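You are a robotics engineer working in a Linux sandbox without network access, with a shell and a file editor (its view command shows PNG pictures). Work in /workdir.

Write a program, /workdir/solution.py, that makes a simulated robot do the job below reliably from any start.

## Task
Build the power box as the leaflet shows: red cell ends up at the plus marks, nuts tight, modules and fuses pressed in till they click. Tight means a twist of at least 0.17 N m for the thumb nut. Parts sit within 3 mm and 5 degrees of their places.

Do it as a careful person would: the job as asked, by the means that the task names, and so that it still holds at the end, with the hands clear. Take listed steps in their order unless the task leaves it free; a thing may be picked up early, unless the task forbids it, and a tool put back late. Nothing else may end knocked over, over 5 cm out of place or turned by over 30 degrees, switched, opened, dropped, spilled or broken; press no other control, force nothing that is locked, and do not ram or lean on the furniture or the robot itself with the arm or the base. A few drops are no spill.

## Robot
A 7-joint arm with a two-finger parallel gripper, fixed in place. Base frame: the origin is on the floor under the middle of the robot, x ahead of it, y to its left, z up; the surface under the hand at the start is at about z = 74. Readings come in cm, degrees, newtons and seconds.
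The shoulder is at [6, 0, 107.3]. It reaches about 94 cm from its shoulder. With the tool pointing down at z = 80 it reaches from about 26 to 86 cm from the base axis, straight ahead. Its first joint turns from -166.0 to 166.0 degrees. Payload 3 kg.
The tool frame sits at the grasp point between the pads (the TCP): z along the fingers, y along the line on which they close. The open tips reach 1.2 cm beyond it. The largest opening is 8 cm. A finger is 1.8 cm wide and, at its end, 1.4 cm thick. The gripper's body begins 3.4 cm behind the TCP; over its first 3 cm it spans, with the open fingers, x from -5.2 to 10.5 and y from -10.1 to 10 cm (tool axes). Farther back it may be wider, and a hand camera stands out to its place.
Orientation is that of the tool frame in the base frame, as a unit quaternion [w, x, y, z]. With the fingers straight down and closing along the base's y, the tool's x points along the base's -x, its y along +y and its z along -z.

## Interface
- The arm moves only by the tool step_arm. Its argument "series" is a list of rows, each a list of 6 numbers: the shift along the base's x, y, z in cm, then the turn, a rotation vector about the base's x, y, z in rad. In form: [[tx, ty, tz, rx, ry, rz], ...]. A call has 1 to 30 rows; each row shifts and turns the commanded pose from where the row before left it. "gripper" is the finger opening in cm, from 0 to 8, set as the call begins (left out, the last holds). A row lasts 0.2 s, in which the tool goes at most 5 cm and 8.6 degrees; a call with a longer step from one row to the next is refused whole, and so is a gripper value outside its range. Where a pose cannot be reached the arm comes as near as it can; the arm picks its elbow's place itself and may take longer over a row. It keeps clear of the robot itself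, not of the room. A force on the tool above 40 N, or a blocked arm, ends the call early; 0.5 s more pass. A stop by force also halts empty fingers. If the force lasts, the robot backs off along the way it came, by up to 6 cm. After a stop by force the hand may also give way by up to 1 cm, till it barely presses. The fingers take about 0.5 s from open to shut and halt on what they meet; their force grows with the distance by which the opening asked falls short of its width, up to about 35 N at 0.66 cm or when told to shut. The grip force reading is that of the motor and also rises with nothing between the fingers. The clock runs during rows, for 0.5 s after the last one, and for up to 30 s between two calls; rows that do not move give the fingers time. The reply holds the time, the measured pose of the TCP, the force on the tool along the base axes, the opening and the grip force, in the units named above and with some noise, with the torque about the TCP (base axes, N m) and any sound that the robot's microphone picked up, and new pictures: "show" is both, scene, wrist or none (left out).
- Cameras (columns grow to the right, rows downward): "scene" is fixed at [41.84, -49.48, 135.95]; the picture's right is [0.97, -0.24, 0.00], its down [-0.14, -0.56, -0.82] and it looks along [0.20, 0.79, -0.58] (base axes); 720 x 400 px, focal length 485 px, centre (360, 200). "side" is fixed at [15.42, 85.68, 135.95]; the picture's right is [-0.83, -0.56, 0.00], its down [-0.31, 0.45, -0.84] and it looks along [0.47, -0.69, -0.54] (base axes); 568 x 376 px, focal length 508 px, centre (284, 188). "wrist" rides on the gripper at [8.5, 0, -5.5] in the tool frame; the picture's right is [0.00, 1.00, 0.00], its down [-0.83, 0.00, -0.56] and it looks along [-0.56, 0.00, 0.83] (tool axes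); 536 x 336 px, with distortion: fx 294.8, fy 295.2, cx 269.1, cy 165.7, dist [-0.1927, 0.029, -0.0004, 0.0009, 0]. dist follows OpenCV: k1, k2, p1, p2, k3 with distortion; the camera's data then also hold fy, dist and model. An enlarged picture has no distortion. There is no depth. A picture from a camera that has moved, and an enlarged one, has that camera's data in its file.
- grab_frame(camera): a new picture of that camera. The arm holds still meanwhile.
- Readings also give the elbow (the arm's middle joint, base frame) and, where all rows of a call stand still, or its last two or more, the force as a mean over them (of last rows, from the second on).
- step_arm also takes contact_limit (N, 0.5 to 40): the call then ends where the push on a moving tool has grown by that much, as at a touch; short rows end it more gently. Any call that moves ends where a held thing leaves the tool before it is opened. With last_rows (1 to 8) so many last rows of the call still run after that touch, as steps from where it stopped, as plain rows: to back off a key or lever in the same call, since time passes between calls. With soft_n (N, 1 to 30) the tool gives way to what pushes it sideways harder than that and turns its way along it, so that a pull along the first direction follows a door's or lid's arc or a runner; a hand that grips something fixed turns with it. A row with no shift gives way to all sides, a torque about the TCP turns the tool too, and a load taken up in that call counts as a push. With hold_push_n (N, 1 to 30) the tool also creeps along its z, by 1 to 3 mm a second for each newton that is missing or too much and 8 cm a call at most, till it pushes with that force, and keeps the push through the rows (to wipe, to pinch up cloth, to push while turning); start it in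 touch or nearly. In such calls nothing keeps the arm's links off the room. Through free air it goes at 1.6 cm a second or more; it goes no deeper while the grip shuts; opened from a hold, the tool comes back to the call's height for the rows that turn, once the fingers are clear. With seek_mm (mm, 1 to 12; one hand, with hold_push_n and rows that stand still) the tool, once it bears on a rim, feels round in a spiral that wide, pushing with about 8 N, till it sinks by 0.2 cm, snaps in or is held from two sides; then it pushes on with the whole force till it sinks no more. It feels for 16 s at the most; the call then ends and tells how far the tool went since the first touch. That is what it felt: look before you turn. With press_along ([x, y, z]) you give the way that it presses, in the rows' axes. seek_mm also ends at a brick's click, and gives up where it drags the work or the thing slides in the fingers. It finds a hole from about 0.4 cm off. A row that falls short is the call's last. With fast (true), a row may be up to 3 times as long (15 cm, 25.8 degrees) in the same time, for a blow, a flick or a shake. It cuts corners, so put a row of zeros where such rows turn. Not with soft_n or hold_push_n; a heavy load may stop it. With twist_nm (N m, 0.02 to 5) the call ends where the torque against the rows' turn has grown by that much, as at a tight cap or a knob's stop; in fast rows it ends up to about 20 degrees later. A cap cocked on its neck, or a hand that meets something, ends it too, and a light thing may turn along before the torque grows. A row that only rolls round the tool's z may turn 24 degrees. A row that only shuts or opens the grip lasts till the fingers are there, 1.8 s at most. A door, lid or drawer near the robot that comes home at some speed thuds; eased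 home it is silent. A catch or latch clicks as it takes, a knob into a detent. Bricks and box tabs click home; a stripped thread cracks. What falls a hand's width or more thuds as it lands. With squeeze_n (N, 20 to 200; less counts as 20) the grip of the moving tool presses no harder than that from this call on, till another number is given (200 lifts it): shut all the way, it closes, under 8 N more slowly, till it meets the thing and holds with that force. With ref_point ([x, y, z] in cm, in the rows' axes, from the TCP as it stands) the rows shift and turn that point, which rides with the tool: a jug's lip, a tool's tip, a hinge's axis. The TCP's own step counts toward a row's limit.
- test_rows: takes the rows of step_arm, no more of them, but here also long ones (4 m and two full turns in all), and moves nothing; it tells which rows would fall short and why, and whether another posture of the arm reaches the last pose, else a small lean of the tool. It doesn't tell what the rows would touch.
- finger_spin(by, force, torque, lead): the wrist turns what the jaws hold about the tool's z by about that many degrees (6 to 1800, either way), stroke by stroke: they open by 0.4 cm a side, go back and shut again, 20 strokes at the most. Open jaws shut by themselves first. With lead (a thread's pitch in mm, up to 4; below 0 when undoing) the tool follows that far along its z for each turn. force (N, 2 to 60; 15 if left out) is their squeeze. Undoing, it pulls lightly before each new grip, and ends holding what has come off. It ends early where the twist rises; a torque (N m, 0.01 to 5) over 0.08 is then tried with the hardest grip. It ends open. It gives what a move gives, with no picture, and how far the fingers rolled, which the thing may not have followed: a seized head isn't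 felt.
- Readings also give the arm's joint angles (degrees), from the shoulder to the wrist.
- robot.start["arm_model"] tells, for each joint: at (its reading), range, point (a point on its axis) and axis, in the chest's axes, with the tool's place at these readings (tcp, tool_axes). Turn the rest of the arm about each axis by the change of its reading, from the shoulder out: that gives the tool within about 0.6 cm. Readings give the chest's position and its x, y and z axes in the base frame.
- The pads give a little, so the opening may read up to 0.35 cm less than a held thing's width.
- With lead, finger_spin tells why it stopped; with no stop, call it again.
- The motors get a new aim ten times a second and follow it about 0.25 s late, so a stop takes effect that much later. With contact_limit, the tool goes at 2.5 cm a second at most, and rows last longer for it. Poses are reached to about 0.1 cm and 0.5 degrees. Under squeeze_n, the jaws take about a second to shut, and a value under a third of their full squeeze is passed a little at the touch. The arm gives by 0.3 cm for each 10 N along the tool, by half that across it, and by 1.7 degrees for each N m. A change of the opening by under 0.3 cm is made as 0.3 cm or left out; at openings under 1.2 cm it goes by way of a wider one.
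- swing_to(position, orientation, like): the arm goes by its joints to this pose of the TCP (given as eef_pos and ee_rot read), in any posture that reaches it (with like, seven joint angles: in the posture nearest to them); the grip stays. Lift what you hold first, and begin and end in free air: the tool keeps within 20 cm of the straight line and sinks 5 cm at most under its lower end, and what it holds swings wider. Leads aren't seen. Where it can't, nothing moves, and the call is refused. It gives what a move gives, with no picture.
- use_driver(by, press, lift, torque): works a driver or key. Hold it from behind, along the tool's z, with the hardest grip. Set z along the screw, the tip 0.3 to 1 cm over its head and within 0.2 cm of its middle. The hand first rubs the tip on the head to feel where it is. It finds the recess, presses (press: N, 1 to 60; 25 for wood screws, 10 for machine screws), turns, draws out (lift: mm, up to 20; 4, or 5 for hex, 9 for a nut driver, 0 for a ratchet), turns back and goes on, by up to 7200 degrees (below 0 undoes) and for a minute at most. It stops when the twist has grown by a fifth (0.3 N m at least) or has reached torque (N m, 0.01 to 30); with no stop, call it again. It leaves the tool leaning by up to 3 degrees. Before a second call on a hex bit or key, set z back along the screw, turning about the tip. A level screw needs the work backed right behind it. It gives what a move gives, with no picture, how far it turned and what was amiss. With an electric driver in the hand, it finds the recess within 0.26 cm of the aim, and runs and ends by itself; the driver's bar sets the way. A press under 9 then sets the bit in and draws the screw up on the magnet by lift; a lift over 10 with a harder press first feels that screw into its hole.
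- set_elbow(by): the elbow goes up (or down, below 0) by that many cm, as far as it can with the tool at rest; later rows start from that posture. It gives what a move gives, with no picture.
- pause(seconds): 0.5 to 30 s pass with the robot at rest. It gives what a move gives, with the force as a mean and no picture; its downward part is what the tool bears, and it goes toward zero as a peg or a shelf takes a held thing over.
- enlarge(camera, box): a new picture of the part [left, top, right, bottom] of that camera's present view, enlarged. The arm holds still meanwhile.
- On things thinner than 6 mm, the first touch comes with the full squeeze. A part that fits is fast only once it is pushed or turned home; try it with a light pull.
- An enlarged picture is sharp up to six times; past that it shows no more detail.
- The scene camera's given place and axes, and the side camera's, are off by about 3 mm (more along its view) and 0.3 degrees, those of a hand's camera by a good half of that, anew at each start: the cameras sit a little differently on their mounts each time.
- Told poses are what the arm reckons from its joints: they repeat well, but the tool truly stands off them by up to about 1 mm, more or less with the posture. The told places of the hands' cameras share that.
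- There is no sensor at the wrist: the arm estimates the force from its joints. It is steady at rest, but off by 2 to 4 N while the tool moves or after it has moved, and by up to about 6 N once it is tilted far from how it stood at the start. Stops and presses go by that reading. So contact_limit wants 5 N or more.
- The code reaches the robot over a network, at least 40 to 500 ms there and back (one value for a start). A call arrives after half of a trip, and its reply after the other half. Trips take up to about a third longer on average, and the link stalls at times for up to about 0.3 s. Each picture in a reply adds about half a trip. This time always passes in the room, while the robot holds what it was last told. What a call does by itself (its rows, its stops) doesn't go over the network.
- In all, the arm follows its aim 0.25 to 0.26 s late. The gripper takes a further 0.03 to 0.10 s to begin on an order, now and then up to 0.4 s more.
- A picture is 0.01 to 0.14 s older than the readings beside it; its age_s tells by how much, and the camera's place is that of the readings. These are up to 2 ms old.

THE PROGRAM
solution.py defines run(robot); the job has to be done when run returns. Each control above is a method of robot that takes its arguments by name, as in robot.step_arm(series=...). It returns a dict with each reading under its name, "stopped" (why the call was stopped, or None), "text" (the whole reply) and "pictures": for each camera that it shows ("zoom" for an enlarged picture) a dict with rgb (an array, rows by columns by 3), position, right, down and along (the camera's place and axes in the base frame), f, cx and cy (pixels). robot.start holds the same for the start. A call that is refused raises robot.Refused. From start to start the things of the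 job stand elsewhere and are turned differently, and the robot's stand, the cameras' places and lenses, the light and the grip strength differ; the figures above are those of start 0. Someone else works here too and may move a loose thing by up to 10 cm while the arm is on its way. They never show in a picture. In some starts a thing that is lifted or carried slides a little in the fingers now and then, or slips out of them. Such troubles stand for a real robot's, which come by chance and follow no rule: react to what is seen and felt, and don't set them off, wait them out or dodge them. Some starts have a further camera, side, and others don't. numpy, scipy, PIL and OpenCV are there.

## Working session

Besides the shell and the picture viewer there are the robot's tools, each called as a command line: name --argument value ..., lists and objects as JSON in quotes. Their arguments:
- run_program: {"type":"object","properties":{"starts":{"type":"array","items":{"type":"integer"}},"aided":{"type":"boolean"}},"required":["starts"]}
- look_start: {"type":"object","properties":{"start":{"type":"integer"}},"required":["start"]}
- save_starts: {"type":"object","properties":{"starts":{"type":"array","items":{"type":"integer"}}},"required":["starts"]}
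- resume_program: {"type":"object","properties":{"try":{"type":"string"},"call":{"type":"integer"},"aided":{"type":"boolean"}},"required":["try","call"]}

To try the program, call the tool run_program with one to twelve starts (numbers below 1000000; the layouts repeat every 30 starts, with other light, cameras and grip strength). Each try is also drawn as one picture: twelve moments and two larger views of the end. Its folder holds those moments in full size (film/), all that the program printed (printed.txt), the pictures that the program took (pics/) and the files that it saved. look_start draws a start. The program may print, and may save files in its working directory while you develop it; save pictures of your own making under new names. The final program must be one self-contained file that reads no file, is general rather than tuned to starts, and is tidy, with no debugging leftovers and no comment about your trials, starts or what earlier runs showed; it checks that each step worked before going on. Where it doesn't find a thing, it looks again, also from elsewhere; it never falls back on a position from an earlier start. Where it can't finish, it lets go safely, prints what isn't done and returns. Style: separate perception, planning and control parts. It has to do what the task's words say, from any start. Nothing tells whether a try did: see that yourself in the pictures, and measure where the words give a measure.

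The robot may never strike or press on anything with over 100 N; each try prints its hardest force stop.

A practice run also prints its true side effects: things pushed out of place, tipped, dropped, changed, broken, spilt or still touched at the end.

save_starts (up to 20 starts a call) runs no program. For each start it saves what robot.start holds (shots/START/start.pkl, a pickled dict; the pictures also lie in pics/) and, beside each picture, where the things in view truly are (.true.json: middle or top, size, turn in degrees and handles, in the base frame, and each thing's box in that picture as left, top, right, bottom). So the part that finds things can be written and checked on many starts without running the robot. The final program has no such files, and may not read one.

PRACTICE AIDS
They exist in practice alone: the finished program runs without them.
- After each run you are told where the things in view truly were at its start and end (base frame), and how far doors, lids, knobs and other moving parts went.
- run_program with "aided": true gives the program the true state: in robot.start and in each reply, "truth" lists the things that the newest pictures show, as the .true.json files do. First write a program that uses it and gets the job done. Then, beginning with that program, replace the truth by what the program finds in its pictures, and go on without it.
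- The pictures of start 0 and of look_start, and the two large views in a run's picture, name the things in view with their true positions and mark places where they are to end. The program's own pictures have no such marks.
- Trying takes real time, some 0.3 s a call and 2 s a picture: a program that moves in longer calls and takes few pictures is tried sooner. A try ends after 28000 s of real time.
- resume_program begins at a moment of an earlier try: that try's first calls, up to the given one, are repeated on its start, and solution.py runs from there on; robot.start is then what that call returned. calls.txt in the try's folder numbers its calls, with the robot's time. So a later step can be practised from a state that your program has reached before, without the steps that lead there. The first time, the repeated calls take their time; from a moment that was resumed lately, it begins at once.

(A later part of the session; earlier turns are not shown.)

```bash
cd /workdir && cat src/10_geometry.py src/20_models.py
```

```text
"""Builds the power box as its leaflet shows: cells, links, clamp plate, thumb nuts, modules, fuses.

The wrist camera finds the things by their colours and locates them by fitting models to their edges.
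A part that lies the wrong way up is turned by setting it down and taking it anew. Each part is
measured in the fingers before it goes in, and checked by sight or by feel once it is there.

Lengths are in cm, angles in degrees, and poses are 4 x 4 matrices in the base frame.
The parts of the file are: geometry, models, perception, planning, control, and the job.
"""
import itertools
import re

import cv2
import numpy as np
from scipy.spatial import ConvexHull, QhullError
from scipy.spatial.transform import Rotation


# ======================================================================================
# Geometry
# ======================================================================================

X, Y, Z = np.eye(3)


class Trouble(Exception):
    """A step did not work out; the text says what was seen or felt."""


class DeadEnd(Exception):
    """A step cannot be done, and trying it again would do harm."""


def unit(v):
    return np.asarray(v, float) / np.linalg.norm(v)


def turn(axis, degrees):
    """The pose that turns about an axis through the origin."""
    return pose(rotation=Rotation.from_rotvec(unit(axis) * np.radians(degrees)).as_matrix())


def pose(position=(0, 0, 0), rotation=np.eye(3)):
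    m = np.eye(4)
    m[:3, :3], m[:3, 3] = rotation, position
    return m


def shift(x=0.0, y=0.0, z=0.0):
    return pose((x, y, z))


def raised(where, height):
    return shift(z=height) @ where


def inverse(m):
    return pose(-m[:3, :3].T @ m[:3, 3], m[:3, :3].T)


def apply(m, points):
    return np.asarray(points, float) @ m[:3, :3].T + m[:3, 3]


def nudged(m, step):
    """The pose shifted by step[:3] and turned about its own origin by the vector step[3:]."""
    return pose(m[:3, 3] + step[:3], Rotation.from_rotvec(step[3:]).as_matrix() @ m[:3, :3])


def difference(a, b):
    """The step for which nudged(a, step) is b."""
    return np.r_[b[:3, 3] - a[:3, 3], Rotation.from_matrix(b[:3, :3] @ a[:3, :3].T).as_rotvec()]


def apart(a, b):
    """Distance and angle between two poses."""
    step = difference(a, b)
    return np.linalg.norm(step[:3]), np.degrees(np.linalg.norm(step[3:]))


def between(a, b, length, angle):
    """Poses on the straight way from a to b (without a), at most a length and an angle apart."""
    far, wide = apart(a, b)
    count = int(max(1, np.ceil(far / length), np.ceil(wide / angle)))
    step = difference(a, b)
    return [nudged(a, step * (i + 1) / count) for i in range(count)]


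def heading(v):
    return np.degrees(np.arctan2(v[1], v[0]))


def wrapped(degrees):
    return (degrees + 180.0) % 360.0 - 180.0


def angle_between(a, b):
    return np.degrees(np.arccos(np.clip(unit(a) @ unit(b), -1, 1)))


class Solid:
    """A convex body of one colour. A mark is a flat print or the mouth of a hole."""

    def __init__(self, vertices, colour, mark=False):
        self.vertices, self.colour, self.mark = np.asarray(vertices, float), colour, mark
        self.planes = np.unique(ConvexHull(self.vertices).equations.round(7), axis=0)
        self.low, self.high = self.vertices.min(0), self.vertices.max(0)

    def entry(self, origin, rays):
        """How far along each ray the body begins; infinite where the ray misses it."""
        slope = rays @ self.planes[:, :3].T
        slope[np.abs(slope) < 1e-9] = 1e-9
        reach = -(self.planes[:, :3] @ origin + self.planes[:, 3]) / slope
        near = np.where(slope < 0, reach, -np.inf).max(1)
        far = np.where(slope > 0, reach, np.inf).min(1)
        return np.where((near <= far) & (near > 0), near, np.inf)

    def distance(self, points):
        """A lower bound of each point's distance from the body; negative inside."""
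        return (points @ self.planes[:, :3].T + self.planes[:, 3]).max(1)


def block(x, y, z, colour, bevel=0.0, mark=False):
    """A box over three ranges, with bevelled edges."""
    middle = np.mean([x, y, z], axis=1)
    half = np.abs(np.diff([x, y, z], axis=1)).ravel() / 2
    signs = np.array(list(itertools.product((-1, 1), repeat=3)))
    insets = bevel * (1 - np.eye(3)) if bevel else np.zeros((1, 3))
    return Solid(np.vstack([middle + signs * (half - inset) for inset in insets]), colour, mark)


def drum(radius, z, colour, bevels=(0.0, 0.0), at=(0.0, 0.0), mark=False, sides=32):
    """An upright cylinder over a range of z, with bevelled rims."""
    rings = [(radius, z[0] + bevels[0]), (radius, z[1] - bevels[1])]
    rings += [(radius - bevel, end) for bevel, end in zip(bevels, z) if bevel]
    a = np.arange(sides) * 2 * np.pi / sides
    return Solid(np.vstack([np.c_[at[0] + r * np.cos(a), at[1] + r * np.sin(a), np.full(sides, h)]
                            for r, h in rings]), colour, mark)


def film(level, layer=1):
    """The range of z of a mark on a face; a negative layer lies under the face."""
    return tuple(sorted((level + 0.002 * (layer - np.sign(layer)), level + 0.002 * layer)))


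def disc(radius, level, colour, layer=1, at=(0.0, 0.0)):
    return drum(radius, film(level, layer), colour, at=at, mark=True, sides=32 if radius > 1 else 20)


def patch(at, size, level, colour, layer=1):
    x, y = [(c - s / 2, c + s / 2) for c, s in zip(at, size)]
    return block(x, y, film(level, layer), colour, mark=True)


def span(size):
    return (-size / 2, size / 2)


# ======================================================================================
# Models of the parts and of the hand
# ======================================================================================

# Each colour's look beside a mid-grey table, and the family that it is sorted into.
COLOURS = {
    "table": ((105, 105, 105), "grey"), "grey": ((100, 100, 100), "grey"), "white": ((165, 165, 165), "grey"),
    "paper": ((165, 165, 165), None), "steel": ((100, 100, 100), "grey"), "brass": ((120, 88, 12), "yellow"),
    "yellow": ((185, 145, 15), "yellow"), "dull yellow": ((120, 88, 12), "yellow"),
    "pale yellow": ((145, 130, 80), "yellow"), "well": ((70, 48, 12), None),
    "red": ((160, 35, 28), "red"), "red hole": ((70, 18, 14), None),
    "blue": ((45, 100, 150), "blue"), "navy": ((35, 70, 145), "blue"), "green": ((25, 115, 40), "green"),
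    "orange": ((190, 85, 12), "orange"), "copper": ((125, 52, 15), "orange"),
    "black": ((42, 42, 42), "dark"), "black hole": ((14, 14, 14), "dark"), "unknown": (None, None),
}
COLOUR_NAMES = list(COLOURS)
FAMILIES = ["dark", "red", "orange", "yellow", "green", "blue", "grey", None]
VIVID = 6                        # the families before this index stand out from the table

DECK = 4.45                      # the case's top face over the table
WELL_FLOOR = 1.5
POST_TOP = 11.55
POST_X = (-8.6, -3.0)
WELLS = [(x, y) for x in POST_X for y in (2.3, -2.3)]
MODULE_HOLES = {"usb module": (3.7, 3.0), "lamp module": (9.1, 3.0)}
FUSE_SLOTS = {"yellow fuse": (2.8, -3.5), "green fuse": (6.3, -3.5), "orange fuse": (9.8, -3.5)}
HOLDER_SLOTS = (-4.0, 0.0, 4.0)
HOLDER_TOP, HOLDER_FLOOR = 2.2, 0.4
CELL_LENGTH, LINK_HEIGHT, PLATE_HEIGHT, NUT_HEIGHT = 7.0, 1.3, 1.0, 1.7
MODULE_STEM, MODULE_HEIGHT, FUSE_HEIGHT = 3.0, 4.0, 3.4


def surface_points(solids, spacing):
    """Points spread over the faces and edges of solids, for clearance checks."""
    clouds = []
    for solid in solids:
        for a, b, c in solid.vertices[ConvexHull(solid.vertices).simplices]:
            n = int(np.ceil(2 * max(np.linalg.norm(b - a), np.linalg.norm(c - a)) / spacing))
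            i, j = np.nonzero(np.add.outer(np.arange(n + 1), np.arange(n + 1)) <= n)
            clouds.append(a + np.outer(i / n, b - a) + np.outer(j / n, c - a))
    cloud = np.vstack(clouds)
    cloud = cloud[np.argsort(-np.linalg.norm(cloud - cloud.mean(0), axis=1))]
    return cloud[np.unique(np.floor(cloud / spacing), axis=0, return_index=True)[1]]


def skin_of(solids, spacing):
    """Points over a thing's outside, their normals (as long as their areas are large) and their families."""
    corners = np.vstack([s.vertices for s in solids])
    low, size = corners.min(0), np.ptp(corners, axis=0)
    counts = np.maximum(np.round(size / spacing), 2).astype(int)
    points, normals, families = [], [], []
    for axis, side in itertools.product(range(3), (-1, 1)):
        flat = np.where(np.arange(3) == axis, 1, counts)
        origin = low + size / 2 + side * 1e4 * np.eye(3)[axis]
        rays = low + (np.indices(flat).reshape(3, -1).T + 0.5) * size / flat - origin
        entries = np.array([s.entry(origin, rays) for s in solids])
        for ray, entry, solid in zip(rays, entries.min(0), [solids[i] for i in entries.argmin(0)]):
            if np.isfinite(entry):
                points.append(origin + entry * ray)
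                normal = solid.planes[np.argmax(solid.planes @ np.r_[points[-1], 1.0]), :3]
                normals.append(normal * abs(normal[axis]) * np.prod(size / flat) / size[axis])
                families.append(FAMILIES.index(COLOURS[solid.colour][1]))
    return np.array(points, np.float32), np.array(normals, np.float32), np.array(families)


class Kind:
    """One sort of thing: its shape, the ways it can rest, and how many of them there are.

    'period' is the turn about its own z after which it looks the same; 0 for a round thing.
    """

    def __init__(self, name, solids, period, tilts=(), count=1, spacing=0.25):
        self.name, self.solids, self.period, self.count = name, solids, period, count
        self.body = [s for s in solids if not s.mark]
        self.corners = np.vstack([s.vertices for s in self.body])
        self.middle = (self.corners.min(0) + self.corners.max(0)) / 2
        self.radius = np.linalg.norm(self.corners - self.middle, axis=1).max()
        self.points = surface_points(self.body, spacing)
        self.skin, self.normals, self.families = skin_of(solids, 0.23 * self.radius ** 0.68)
        self.rests = [self.resting(tilt) for tilt in (np.eye(4),) + tuple(tilts)]

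    def resting(self, tilt):
        """The tilted thing with its middle over the origin and its lowest point at z = 0."""
        x, y, _ = apply(tilt, self.middle)
        return shift(-x, -y, -apply(tilt, self.corners)[:, 2].min()) @ tilt


def case_solids():
    solids = [block(span(24.88), span(13.88), (0.0, 1.6), "black", 0.35),
              block(span(24.6), span(13.6), (1.42, DECK - 0.002), "yellow")]
    solids += [disc(1.667, DECK, "well", at=at) for at in WELLS]
    solids += [disc(1.45, DECK, "well", at=at) for at in MODULE_HOLES.values()]
    solids += [patch(at, (1.0, 3.0), DECK, "well") for at in FUSE_SLOTS.values()]
    return solids + [drum(0.33, (DECK, POST_TOP), "unknown", at=(x, 0), sides=12) for x in POST_X]


def cell_solids():
    top = CELL_LENGTH
    return [drum(1.605, (0.0, 5.64), "blue", (0.12, 0.0)), drum(1.605, (5.64, top - 0.14), "red"),
            drum(1.605, (top - 0.14, top), "blue", (0.0, 0.12)), disc(1.3, 0.0, "grey", -1),
            disc(1.48, top, "red"), disc(0.71, top, "grey", 2)]


def link_solids():
    return [block(span(1.82), span(6.6), (0.0, 0.25), "copper", 0.03),
            block(span(1.72), span(2.8), (0.25, LINK_HEIGHT), "black", 0.04),
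            disc(0.38, LINK_HEIGHT, "black hole"), disc(0.38, 0.0, "red hole", -1)]


def plate_solids():
    holes = [disc(0.38, level, "red hole", layer, (x, 0))
             for x in (-2.8, 2.8) for level, layer in ((PLATE_HEIGHT, 1), (0.0, -1))]
    return [block(span(9.6), span(3.6), (0.0, PLATE_HEIGHT), "red", 0.04)] + holes


def nut_solids():
    return [drum(0.72, (0.0, 0.5), "brass"), drum(1.24, (0.5, NUT_HEIGHT), "black", (0.1, 0.1)),
            disc(0.34, NUT_HEIGHT, "black hole"), disc(0.34, 0.0, "black hole", -1)]


def module_solids(colour):
    return [drum(1.4, (0.0, MODULE_STEM), "black", (0.1, 0.0)),
            drum(1.803, (MODULE_STEM, MODULE_HEIGHT), colour, (0.0, 0.12))]


def usb_solids():
    sockets = [patch((0, y), (1.31, 0.55), MODULE_HEIGHT, "black hole") for y in (-0.5, 0.5)]
    tongues = [patch((0, y + 0.086), (1.12, 0.2), MODULE_HEIGHT, "white", 2) for y in (-0.5, 0.5)]
    return module_solids("navy") + sockets + tongues


def lamp_solids():
    rings = ((1.155, "white"), (0.955, "black"), (0.304, "white"))
    return module_solids("black") + [disc(r, MODULE_HEIGHT, c, i + 1) for i, (r, c) in enumerate(rings)]


def fuse_solids(colour):
    blades = [block(span(0.1), (side * 0.36, side * 1.16), (0.0, 1.2), "steel") for side in (-1, 1)]
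    return blades + [block(span(0.9), span(2.9), (1.2, FUSE_HEIGHT), colour, 0.06)]


def holder_solids():
    slots = [patch((x, 0), (1.08, 3.09), HOLDER_TOP, "black hole") for x in HOLDER_SLOTS]
    return [block(span(11.6), span(5.0), (0.0, HOLDER_TOP), "black", 0.04)] + slots


def leaflet_solids():
    """A board that leans back from its lower edge, which runs along x; it faces -y."""
    drawings = [("dull yellow", [(7.7, 1.2), (19.8, 1.2), (19.8, 7.9), (7.7, 7.9)]),
                ("dull yellow", [(-5.4, 3.8), (-4.2, 6.8), (0.3, 7.1), (5.8, 5.8), (5.8, 4.5), (4.0, 1.5)]),
                ("dull yellow", [(-18.2, 21.1), (-16.5, 24.8), (-8.5, 22.9), (-8.5, 21.8), (-10.2, 19.3)]),
                ("pale yellow", [(-20.1, 3.2), (-20.1, 4.8), (-15.0, 7.2), (-9.2, 5.6), (-9.2, 4.4), (-11.5, 0.9)]),
                ("pale yellow", [(7.1, 9.8), (7.1, 12.1), (11.6, 14.3), (16.5, 13.1), (16.5, 12.0), (15.3, 9.8)]),
                ("pale yellow", [(-3.8, 20.9), (-3.2, 22.5), (0.3, 23.1), (4.2, 22.2), (3.9, 20.7), (2.6, 19.3)])]

    def sheet(outline, z, colour, mark):
        return Solid(apply(turn(X, 60.4), [(x, y, level) for x, y in outline for level in z]), colour, mark)

    return ([sheet(list(itertools.product(span(42.0), (0.0, 30.1))), (-0.3, 0.0), "paper", False)]
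            + [sheet(outline, film(0.0), colour, True) for colour, outline in drawings])


UPSIDE_DOWN, ON_X_FACE, ON_Y_FACE = turn(X, 180), turn(Y, 90), turn(X, 90)
CASE = Kind("case", case_solids(), 360, spacing=0.4)
LEAFLET = Kind("leaflet", leaflet_solids(), 360, spacing=1.2)
HOLDER = Kind("fuse holder", holder_solids(), 180, spacing=0.3)
CELL = Kind("cell", cell_solids(), 0, (UPSIDE_DOWN, ON_X_FACE), 4)
LINK = Kind("copper link", link_solids(), 180, (UPSIDE_DOWN, ON_X_FACE), 2)
PLATE = Kind("clamp plate", plate_solids(), 180, (ON_Y_FACE,))
NUT = Kind("thumb nut", nut_solids(), 0, (UPSIDE_DOWN, ON_X_FACE), 2)
USB = Kind("usb module", usb_solids(), 360, (UPSIDE_DOWN, turn(Y, 82)))
LAMP = Kind("lamp module", lamp_solids(), 0, (UPSIDE_DOWN, turn(Y, 82)))
FUSES = [Kind(colour + " fuse", fuse_solids(colour), 180, (UPSIDE_DOWN, ON_X_FACE, ON_Y_FACE))
         for colour in ("yellow", "green", "orange")]
LARGE_KINDS = [CASE, LEAFLET]
PORTABLE_KINDS = [PLATE, CELL, USB, LINK, LAMP, NUT] + FUSES
KINDS = LARGE_KINDS + [HOLDER] + PORTABLE_KINDS

# The wrist camera's nominal pose in the tool frame.
MOUNT = pose((8.5, 0.0, -5.5), np.c_[Y, -unit((12.5, 0, 8.5)), unit((-8.5, 0, 12.5))])
TIP = 1.17                       # how far the finger tips reach beyond the TCP
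PAD_MIDDLE = 0.3


def pad_solids(gap):
    """The finger ends as the wrist camera sees them."""
    solids = []
    for side in (-1, 1):
        inner, back, outer = [side * (gap / 2 + t) for t in (0.0, 0.974, 1.464)]
        shank = [(x, y + side * flare, z) for x in (-0.85, 0.95) for y in (back - 0.15 * side, outer + 0.1 * side)
                 for flare, z in ((0.0, -0.586), (1.3, -2.6))]
        solids += [block(span(1.644), (inner, back), (-0.585, 1.003), "black"),
                   block((0.52, 0.822), (back, outer), (-0.585, 1.003), "white"), Solid(shank, "unknown")]
    return solids


def finger_solids(gap):
    """The whole fingers, for clearance checks."""
    solids = []
    for side in (-1, 1):
        inner, outer = side * gap / 2, side * (gap / 2 + 1.47)
        end = [(x * w, y, z) for x in (-1, 1) for y in (inner, outer)
               for w, z in ((0.66, TIP), (0.87, 0.95), (0.9, -0.6))]
        shank = [(x * w, inner + side * t, z) for x in (-1, 1)
                 for w, z, thickness in ((0.95, -0.6, (0.8, 1.6)), (1.05, -2.5, (1.2, 2.7)), (1.05, -3.4, (1.2, 2.7)))
                 for t in thickness]
        solids += [Solid(end, "black"), Solid(shank, "white")]
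    return solids


def hand_solids():
    """The gripper's body, the camera and the flange, for clearance checks."""
    palm = [(x * w, y * 10.2, z) for x in (-1, 1) for y in (-1, 1)
            for w, z in ((1.6, -3.4), (2.3, -5.7), (3.1, -10.0), (3.1, -12.5))]
    camera = block(span(2.7), span(2.5), (-2.9, 0.05), "black")
    bracket = [(x, y, z + t) for x, z in ((8.6, -7.4), (2.5, -9.6)) for y in (-0.8, 0.8) for t in (-0.6, 0.6)]
    return [Solid(palm, "white"), block((-5.25, -2.0), span(3.4), (-9.0, -4.65), "black"),
            Solid(apply(MOUNT, camera.vertices), "black"), Solid(bracket, "black"),
            drum(4.6, (-19.0, -11.0), "white", sides=12), block(span(7.0), (-10.0, 10.0), (-15.5, -11.0), "white")]


HAND = hand_solids()
```

```bash
cd /workdir && cat src/30_vision.py src/35_calibration.py src/40_finding.py
```

```text
# ======================================================================================
# Perception: pictures, and fitting models to their edges
# ======================================================================================

def features(rgb):
    """Colour shares, which shading leaves alone, and the logarithm of the brightness."""
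    total = rgb.sum(-1, keepdims=True) + 24.0
    return np.concatenate([3.0 * (rgb + 8.0) / total, np.log(total)], -1).astype(np.float32)


def colour_steps():
    """For each pair of colours, the weights that read their difference in features as 1."""
    table = np.full((len(COLOURS), len(COLOURS), 4), np.nan, np.float32)
    for (i, (a, _)), (j, (b, _)) in itertools.product(enumerate(COLOURS.values()), repeat=2):
        if a and b:
            change = features(np.array(a, float)) - features(np.array(b, float))
            if np.linalg.norm(change) > 0.2:
                weights = change * (1, 1, 1, 0.15 if np.linalg.norm(change[:3]) > 0.45 else 1)
                table[i, j] = weights / (weights @ change)
    return table


COLOUR_STEPS = colour_steps()


class View:
    """A picture without distortion, with the pose of its camera (x right, y down, z ahead)."""

    def __init__(self, picture, gap, gain=(1.0, 1.0, 1.0), mounting=np.eye(4)):
        axes = np.c_[picture["right"], picture["down"], picture["along"]]
        self.told = pose(picture["position"], Rotation.from_matrix(axes).as_matrix())
        self.camera = self.told @ mounting
        self.fingers = (pad_solids(gap), self.told @ inverse(MOUNT))
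        self.f, self.centre = picture["f"], np.array([picture["cx"], picture["cy"]]) - 0.5
        self.rgb = np.asarray(picture["rgb"], np.float32) * np.float32(gain)
        self.size = np.array(self.rgb.shape[1::-1])
        self.features = features(cv2.GaussianBlur(self.rgb, (0, 0), 0.8))

    @property
    def origin(self):
        return self.camera[:3, 3]

    def project(self, points):
        local = (np.asarray(points, float) - self.origin) @ self.camera[:3, :3]
        return self.f * local[..., :2] / np.maximum(local[..., 2:], 0.5) + self.centre

    def rays(self, pixels):
        flat = (np.asarray(pixels, float) - self.centre) / self.f
        return np.concatenate([flat, np.ones_like(flat[..., :1])], -1) @ self.camera[:3, :3].T

    def on_level(self, pixels, z):
        rays = self.rays(pixels)
        return self.origin + rays * ((z - self.origin[2]) / np.minimum(rays[..., 2:], -1e-3))

    def scale(self, point):
        """Pixels to the cm at a point."""
        return self.f / max((point - self.origin) @ self.camera[:3, 2], 1.0)

    def shows(self, pixels, border=0.0):
        return ((pixels >= border) & (pixels <= self.size - 1 - border)).all(-1)


def sample(image, pixels):
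    return cv2.remap(image, pixels[..., 0].astype(np.float32), pixels[..., 1].astype(np.float32),
                     cv2.INTER_LINEAR, borderMode=cv2.BORDER_REPLICATE)


def trace(view, pixels, bodies):
    """The solid that each pixel shows among (solids, pose) pairs, or None for the table."""
    rays = view.rays(pixels)
    depth, hit = np.full(len(pixels), np.inf), np.full(len(pixels), -1)
    every = []
    for solids, where in bodies:
        origin, local = apply(inverse(where), view.origin), rays @ where[:3, :3]
        for solid in solids:
            outline = view.project(apply(where, solid.vertices))
            near = np.flatnonzero(((pixels >= outline.min(0)) & (pixels <= outline.max(0))).all(1))
            if len(near):
                entry = solid.entry(origin, local[near])
                nearer = entry < depth[near]
                depth[near[nearer]], hit[near[nearer]] = entry[nearer], len(every)
            every.append(solid)
    return hit, every


def expected_edges(view, solids, where, others, spacing=5.0):
    """Points on a model's visible colour edges, their outward normals and the change of colour."""
    owner, ends, share, normals = [], [], [], []
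    for index, solid in enumerate(solids):
        flat = view.project(apply(where, solid.vertices))
        ring = cv2.convexHull(flat.astype(np.float32), returnPoints=False).ravel()
        following = np.roll(ring, -1)
        sides = flat[following] - flat[ring]
        lengths = np.linalg.norm(sides, axis=1) + 1e-9
        total = np.cumsum(lengths)
        along = np.arange(spacing / 2, total[-1], max(spacing, total[-1] / 200))
        side = np.searchsorted(total, along)
        owner.append(np.full(len(side), index))
        ends.append(np.c_[ring[side], following[side]])
        share.append(1 - (total[side] - along) / lengths[side])
        normals.append(sides[side][:, ::-1] * (1, -1) / lengths[side, None])
    points = np.vstack([s.vertices[e[:, 0]] * (1 - t[:, None]) + s.vertices[e[:, 1]] * t[:, None]
                        for s, e, t in zip(solids, ends, share)])
    owner, normals = np.concatenate(owner), np.vstack(normals)
    pixels = view.project(apply(where, points))
    probes = np.vstack([pixels + normals * step for step in (-0.7, -2.5, 0.7, 3.0)])
    hit, every = trace(view, probes, [(solids, where)] + list(others))
    colours = np.array([COLOUR_NAMES.index(s.colour) for s in every] + [COLOUR_NAMES.index("table")])
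    inner, deep, outer, wide = colours[hit].reshape(4, -1)
    keep = ((hit[:len(owner)] == owner) & (inner == deep) & (outer == wide) & view.shows(pixels, 4)
            & np.isfinite(COLOUR_STEPS[inner, outer, 0]))
    source = np.c_[owner, np.vstack(ends), np.concatenate(share)]
    return points[keep], normals[keep], COLOUR_STEPS[inner, outer][keep], source[keep]


def locate_edges(view, pixels, normals, changes, reach):
    """Where the expected change of colour lies along each normal, and whether it was found."""
    steps = np.arange(-np.ceil(reach) - 4, np.ceil(reach) + 5)
    lines = pixels[:, None] + normals[:, None] * steps[None, :, None]
    aside = normals[:, None, ::-1] * (1.2, -1.2)
    profile = sum(sample(view.features, lines + k * aside) for k in (-1, 0, 1)) / 3
    level = np.einsum("nkc,nc->nk", profile, changes)
    rise = (level[:, :-4] - level[:, 4:])[:, 2:-2] * view.shows(lines[:, 4:-4], 2)
    peak = (rise >= np.roll(rise, 1, 1)) & (rise >= np.roll(rise, -1, 1))
    weight = np.minimum(rise, 0.9) * peak * np.exp(-0.5 * (steps[4:-4] / (0.9 * reach)) ** 2)
    best, rows = weight.argmax(1), np.arange(len(pixels))
    fine = np.arange(-2.75, 3.0, 0.5)
    lines = pixels[:, None] + normals[:, None] * (steps[4:-4][best, None] + fine)[..., None]
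    colour = sum(sample(view.rgb, lines + k * aside) for k in (-1, 0, 1)) / 3
    inner, outer = colour[:, :2].mean(1), colour[:, -2:].mean(1)
    contrast = inner - outer
    share = np.einsum("nkc,nc->nk", colour - outer[:, None], contrast) / ((contrast ** 2).sum(1, keepdims=True) + 1e-6)
    offset = steps[4:-4][best] - 3.0 + 0.5 * np.clip(share, -0.1, 1.1).sum(1)
    return offset, (rise[rows, best] > 0.22) & (weight[rows, best] > 0)


class Edges:
    """A model's edge points together with the places where a picture shows them."""

    def __init__(self, view, solids, where, others, reach):
        points, normals, changes, source = expected_edges(view, solids, where, others)
        self.view, self.expected = view, len(points)
        found, offset = np.zeros(0, bool), np.zeros(0)
        pixels = view.project(apply(where, points))
        if self.expected:
            offset, found = locate_edges(view, pixels, normals, changes, reach)
        self.points, self.normals, self.source = points[found], normals[found], source[found]
        self.seen = (pixels + normals * offset[:, None])[found]

    def misfit(self, where):
        return ((self.view.project(apply(where, self.points)) - self.seen) * self.normals).sum(1)

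    def support(self, where, within):
        return np.sum(np.abs(self.misfit(where)) < within) / max(self.expected, 12)


def robust_solve(misfit, start, spread, tolerance, rounds, worth=60.0):
    """Least squares that discounts outliers.

    'spread' is each unknown's prior spread about zero; the misfits count as 'worth' independent ones at most.
    """
    x = np.array(start, float)
    for _ in range(rounds):
        r = misfit(x)
        slopes = np.stack([(misfit(x + 1e-4 * e) - r) / 1e-4 for e in np.eye(len(x))], 1)
        weights = min(1.0, worth / max(len(r), 1)) / (1 + (r / tolerance) ** 2) ** 2 / max(tolerance, 0.7) ** 2
        normal = slopes.T @ (slopes * weights[:, None]) + np.diag(1 / spread ** 2)
        x -= np.linalg.solve(normal, slopes.T @ (weights * r) + x / spread ** 2)
    return x


def fit(view, solids, guess, freedom, others=(), reach=0.4, axes=np.eye(3), within=0.045):
    """Moves a model onto its edges. 'freedom' holds the prior spreads along and about 'axes'.

    Returns the pose and the share of the expected edges that the picture shows within a distance.
    """
    spread = np.r_[freedom[:3], np.radians(freedom[3:])]

    def moved(x):
        return nudged(guess, np.r_[axes @ x[:3], axes @ x[3:]])

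    x, scale = np.zeros(6), view.scale(guess[:3, 3])
    for pixels in np.geomspace(max(reach * scale, 3.0), 3.0, 4):
        edges = Edges(view, solids, moved(x), others, pixels)
        x = robust_solve(lambda v: edges.misfit(moved(v)), x, spread, max(0.45 * pixels, 1.0), 4)
    return moved(x), edges.support(moved(x), max(1.3, within * scale))


def calibrate(pad_views, case_views, case):
    """How the camera truly sits on the hand and the case's pose, from all the views together; and each view's support.

    'pad_views' are (view, finger gap) pairs; 'case_views' are (view, other bodies) pairs.
    The pads are so near the camera that a small error moves them far, so the fit is begun from several guesses.
    """
    spread = np.r_[[0.2] * 3, np.radians([0.5] * 3), 1.0, 1.0, 0.5, 1e-4, 1e-4, 0.05]
    models = [(view, pad_solids(gap), ()) for view, gap in pad_views]
    models += [(view, CASE.solids, others) for view, others in case_views]

    def place(v):
        for view, _ in pad_views + case_views:
            view.camera = view.told @ nudged(np.eye(4), v[:6])
        return [view.told @ inverse(MOUNT) for view, _ in pad_views] + [nudged(case, v[6:])] * len(case_views)

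    def fitted(x):
        for reach in (14.0, 14.0, 8.0, 5.0, 3.0, 3.0):
            edges = [Edges(view, solids, where, rest, reach) for (view, solids, rest), where in zip(models, place(x))]
            x = robust_solve(lambda v: np.concatenate([e.misfit(where) for e, where in zip(edges, place(v))]),
                             x, spread, max(0.45 * reach, 1.0), 4, 600.0)
        return x, [e.support(where, 2.0) for e, where in zip(edges, place(x))]

    guesses = [np.r_[right, down, np.zeros(10)] for right, down in itertools.product((0.0, -0.3, 0.3), repeat=2)]
    x, supports = max(map(fitted, guesses), key=lambda result: sum(result[1]))
    place(x)
    return nudged(np.eye(4), x[:6]), nudged(case, x[6:]), supports

# ======================================================================================
# Perception: finding things by their colours and outlines
# ======================================================================================

HUES = {"red": (-25, 12), "orange": (12, 35), "yellow": (33, 75), "green": (75, 175), "blue": (175, 270)}


def ramp(values, zero, one):
    return np.clip((values - zero) / (one - zero), 0.0, 1.0)


def white_balance(rgb):
    """The gain that makes the table, which fills most of the picture, mid-grey."""
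    pixels = np.asarray(rgb, np.float32).reshape(-1, 3)
    shares = features(pixels)[:, :3]
    plain = np.abs(shares - np.median(shares, 0)).max(1) < 0.08
    return 105.0 / np.median(pixels[plain], 0)


def memberships(rgb, scale):
    """How surely each pixel belongs to each vivid family, from 0 to 1; 'scale' is in pixels to the cm."""
    hue, _, value = cv2.split(cv2.cvtColor(rgb, cv2.COLOR_RGB2HSV))
    hue = np.where(hue > 300.0, hue - 360.0, hue)
    vivid = ramp((value - rgb.min(2)) / (0.2 * value + 9.0), 0.7, 1.3)
    grey = (rgb.mean(2) * (1 - vivid)).astype(np.float32)
    wide = int(9.0 * scale) | 1
    cleared = cv2.morphologyEx(cv2.blur(grey, (3, 3)), cv2.MORPH_CLOSE, np.ones((wide, wide), np.uint8))
    table = cv2.blur(cleared, (wide // 2, wide // 2))
    dark = (1 - vivid) * ramp(rgb.mean(2) / np.maximum(table, 70.0), 0.77, 0.55)
    tints = [vivid * ramp(hue, low - 3, low + 3) * ramp(hue, high + 3, high - 3) for low, high in HUES.values()]
    return np.stack([dark] + tints, -1).astype(np.float32)


class Evidence:
    """The colours of a picture that the things known so far do not explain."""

    def __init__(self, view, table):
        self.view, self.table = view, table
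        scale = view.scale(view.on_level(view.size / 2, table))
        size = np.round(view.size * min(1.0, 9.0 / scale)).astype(int)
        self.shrink = size / view.size
        small = cv2.resize(view.rgb, tuple(size), interpolation=cv2.INTER_AREA)
        self.members = memberships(cv2.GaussianBlur(small, (0, 0), 0.6), scale * self.shrink[0])
        self.masks = {}

    def pixels(self, points):
        return (self.view.project(points) + 0.5) * self.shrink - 0.5

    def explained_by(self, solids, where):
        """How far each pixel is accounted for by one body. Things of many colours account for any."""
        key = (id(solids), where.tobytes())
        if key not in self.masks:
            taken = np.zeros(self.members.shape[:2], np.float32)
            for solid in solids:
                corners = apply(where, solid.vertices)
                outline = cv2.convexHull(np.clip(self.pixels(corners) * 8, -1e5, 1e5).astype(np.int32))
                mask = np.zeros(taken.shape, np.uint8)
                cv2.fillConvexPoly(mask, outline, 1, shift=3)
                rim = self.view.scale(corners.mean(0)) * self.shrink[0] * (3.0 if solids is LEAFLET.solids else 0.4)
                cv2.polylines(mask, [outline], True, 1, int(np.clip(rim, 2, 60)), shift=3)
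                family = FAMILIES.index(COLOURS[solid.colour][1])
                if family < VIVID:
                    taken = np.maximum(taken, mask * np.minimum(3 * self.members[..., family], 1))
                elif solid.colour not in ("grey", "steel"):
                    taken = np.maximum(taken, mask)
            self.masks[key] = (taken, solids)
        return self.masks[key][0]

    def discount(self, bodies):
        """Sets what each family gains at each pixel, given the bodies that are known."""
        taken = np.zeros(self.members.shape[:2], np.float32)
        for solids, where in bodies:
            taken = np.maximum(taken, self.explained_by(solids, where))
        self.free = np.pad(1 - taken, 1)
        plain = -0.5 * self.members.max(-1, keepdims=True)
        gains = np.concatenate([2 * self.members - 1, plain, 0 * plain], -1)
        self.gains = np.pad(gains, ((1, 1), (1, 1), (0, 0))) * self.free[..., None]

    def rate(self, kind, poses):
        """For each pose: the area that matches less that which does not, the area open to view, and the whole."""
        poses = np.asarray(poses, np.float32)
        points = kind.skin @ poses[:, :3, :3].transpose(0, 2, 1) + poses[:, None, :3, 3]
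        sight = np.einsum("mi,mij->mj", self.view.origin - points.mean(1), poses[:, :3, :3])
        areas = np.maximum(sight @ kind.normals.T, 0) / np.linalg.norm(sight, axis=1, keepdims=True)
        pixels = np.clip(self.pixels(points) + 1.5, 0, np.array(self.free.shape[::-1]) - 1).astype(int)
        column, row = pixels.transpose(2, 0, 1)
        matching, vivid = areas * self.gains[row, column, kind.families], areas * (kind.families < VIVID)
        return matching.sum(1), (vivid * self.free[row, column]).sum(1), vivid.sum(1)

    def match(self, kind, where):
        """How well the colours match where the thing is open to view (up to 1), and the share that is."""
        score, open_area, whole = [v[0] for v in self.rate(kind, [where])]
        return score / max(open_area, 0.1 * whole), open_area / whole

    def clutter(self, kind, where):
        """The share of unexplained colour on a ring round a thing; high on floors, doors and drawings."""
        outline = cv2.convexHull(self.pixels(apply(where, kind.corners)).round().astype(np.int32) + 1)
        outside = np.ones(self.free.shape, np.uint8)
        cv2.fillConvexPoly(outside, outline, 0)
        away = cv2.distanceTransform(outside, cv2.DIST_L2, 3) / (self.view.scale(where[:3, 3]) * self.shrink[0])
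        ring = self.gains[(away > 0.8) & (away < 2.5), VIVID]
        return -2 * ring.mean() if len(ring) else 1.0

    def anchors(self):
        """The middles of unexplained patches of colour, the widest first: (width, family, pixel)."""
        found = []
        for family in range(VIVID):
            depth = cv2.distanceTransform((self.gains[..., family] > 0.1).astype(np.uint8), cv2.DIST_L2, 5)
            depth = cv2.GaussianBlur(depth, (0, 0), 0.8)
            peaks = (depth >= cv2.dilate(depth, np.ones((9, 9), np.uint8))) & (depth > 1.2)
            for row, column in np.argwhere(peaks):
                pixel = (np.array([column, row]) - 0.5) / self.shrink - 0.5
                spot = self.view.on_level(pixel, self.table + 1.0)
                width = 2 * depth[row, column] / (self.view.scale(spot) * self.shrink[0])
                if width > (0.25 if FAMILIES[family] == "blue" else 0.7) and spot[0] > 25.0:
                    found.append((width, family, pixel))
        return sorted(found, key=lambda anchor: -anchor[0])

    def unexplained(self, family, pixel):
        column, row = ((pixel + 0.5) * self.shrink + 1.0).astype(int)
        return self.gains[row, column, family] > 0.1

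    def guesses(self, kind, rest, level, family, pixel):
        """Poses of a resting thing that put a family of colours on a pixel; one for each likely heading."""
        turning = 360 if abs(rest[2, 2]) < 0.9 else kind.period if kind is not USB else 0
        step = float(np.clip(40.0 / kind.radius, 5.0, 15.0))
        keys, normals = kind.skin[kind.families == family], kind.normals[kind.families == family]
        eye, ray, best = self.view.origin, self.view.rays(pixel), []
        for yaw in np.arange(0.0, max(turning, 1.0), step):
            start = shift(z=level) @ turn(Z, yaw) @ rest
            facing = apply(start, keys[normals @ start[:3, :3].T @ ray < 0])
            facing = facing[::max(1, len(facing) // int(12 + 3 * kind.radius if turning else 100))]
            if len(facing):
                poses = np.repeat(start[None], len(facing), 0)
                poses[:, :3, 3] += eye + np.outer((facing[:, 2] - eye[2]) / ray[2], ray) - facing
                scores = self.rate(kind, poses)[0]
                best.append((scores.max(), yaw, poses[scores.argmax()]))
        chosen = []
        for score, yaw, where in sorted(best, key=lambda guess: -guess[0]):
            if score > 0 and len(chosen) < 4 and all(abs(wrapped(yaw - other)) > 50 for other, _ in chosen):
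                chosen.append((yaw, where))
        return [self.climb(kind, where, step if turning else 0.0) for _, where in chosen]

    def climb(self, kind, where, angle):
        """Slides and turns a pose to the best match nearby: (score, pose)."""
        moves = np.array(list(itertools.product((0, -1, 1), (0, -1, 1), (0, -1, 1) if angle else (0,))))
        size, middle = 1.0, apply(where, kind.middle)
        for _ in range(12):
            poses = np.repeat(where[None], len(moves), 0)
            turns = Rotation.from_euler("z", 0.5 * size * angle * moves[:, 2:], degrees=True).as_matrix()
            poses[:, :3, 3] -= middle
            poses[:, :3] = turns @ poses[:, :3]
            poses[:, :3, 3] += middle + np.c_[moves[:, :2], np.zeros(len(moves))] * size * (0.2 + 0.05 * kind.radius)
            scores = self.rate(kind, poses)[0]
            where, size = poses[scores.argmax()], size * (0.5 if scores.argmax() == 0 else 1.0)
            middle = apply(where, kind.middle)
            if size < 0.3:
                break
        return scores.max(), where


def blade_evidence(view, where, others):
    """Whether a fuse's bare blades lie where the pose has them: from about -0.4 to 1."""
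    sides = [(0.0, side * y, z) for side in (-1, 1) for y in (0.36, 1.16) for z in np.linspace(0.1, 0.9, 7)]
    tips = [(0.0, side * y, 0.0) for side in (-1, 1) for y in np.linspace(0.45, 1.05, 6)]
    across = np.array([Y] * len(sides) + [Z] * len(tips)) * max(0.1, 1.2 / view.scale(where[:3, 3]))
    pixels = view.project(apply(where, [sides + tips + k * across for k in (-3, -1, 1, 3)]))
    hit = trace(view, pixels.reshape(-1, 2), [(FUSES[0].body[-1:], where)] + list(others))[0].reshape(4, -1)
    bare = ((hit < 0) & view.shows(pixels, 3)).all(0)
    a, b, c, d = sample(view.features[..., 3], pixels)
    evidence = np.mean(bare * (np.minimum(np.abs(c - b - (d - a) / 3) / 0.04, 1.4) - 0.4))
    if where[2, 2] < -0.9:
        colours = sample(view.rgb, view.project(apply(where, [tips + x * X for x in (-0.22, -0.08, 0.0, 0.08, 0.22)])))
        pale = colours.min(-1) > np.maximum(0.5 * colours.max(-1), 45.0)
        striped = pale[1:4].any(0) & ~pale[0] & ~pale[4]
        evidence += np.mean((hit[1, len(sides):] == 0) * np.where(striped, 1.0, -0.4))
    return evidence


def blades_matched(view, where, others):
    """A lying fuse's pose, turned end for end if from above its blades show on the other side of its body."""
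    middle = apply(where, FUSES[0].body[-1].vertices.mean(0))
    other = shift(*middle) @ turn(Z, 180) @ shift(*-middle) @ where
    if abs(where[2, 2]) > 0.5 or angle_between(view.origin - middle, Z) > 50.0:
        return where
    return other if blade_evidence(view, other, others) > blade_evidence(view, where, others) + 0.25 else where


def sockets_matched(view, where):
    """The USB module's pose, turned about its axis till its sockets match the picture best."""
    grid = np.mgrid[-0.9:0.9:37j, -0.9:0.9:37j].reshape(2, -1).T
    points, shade = np.c_[grid, np.full(len(grid), MODULE_HEIGHT)], np.full(len(grid), 0.5)
    for solid in USB.solids[2:]:
        shade[((grid >= solid.low[:2]) & (grid <= solid.high[:2])).all(1)] = 1.5 if solid.colour == "white" else 0.0
    poses = [where @ turn(Z, yaw) for yaw in range(0, 360, 4)]
    seen = sample(view.rgb.mean(2), view.project([apply(p, points) for p in poses]))
    return poses[np.argmax(seen @ (shade - shade.mean()))]
```

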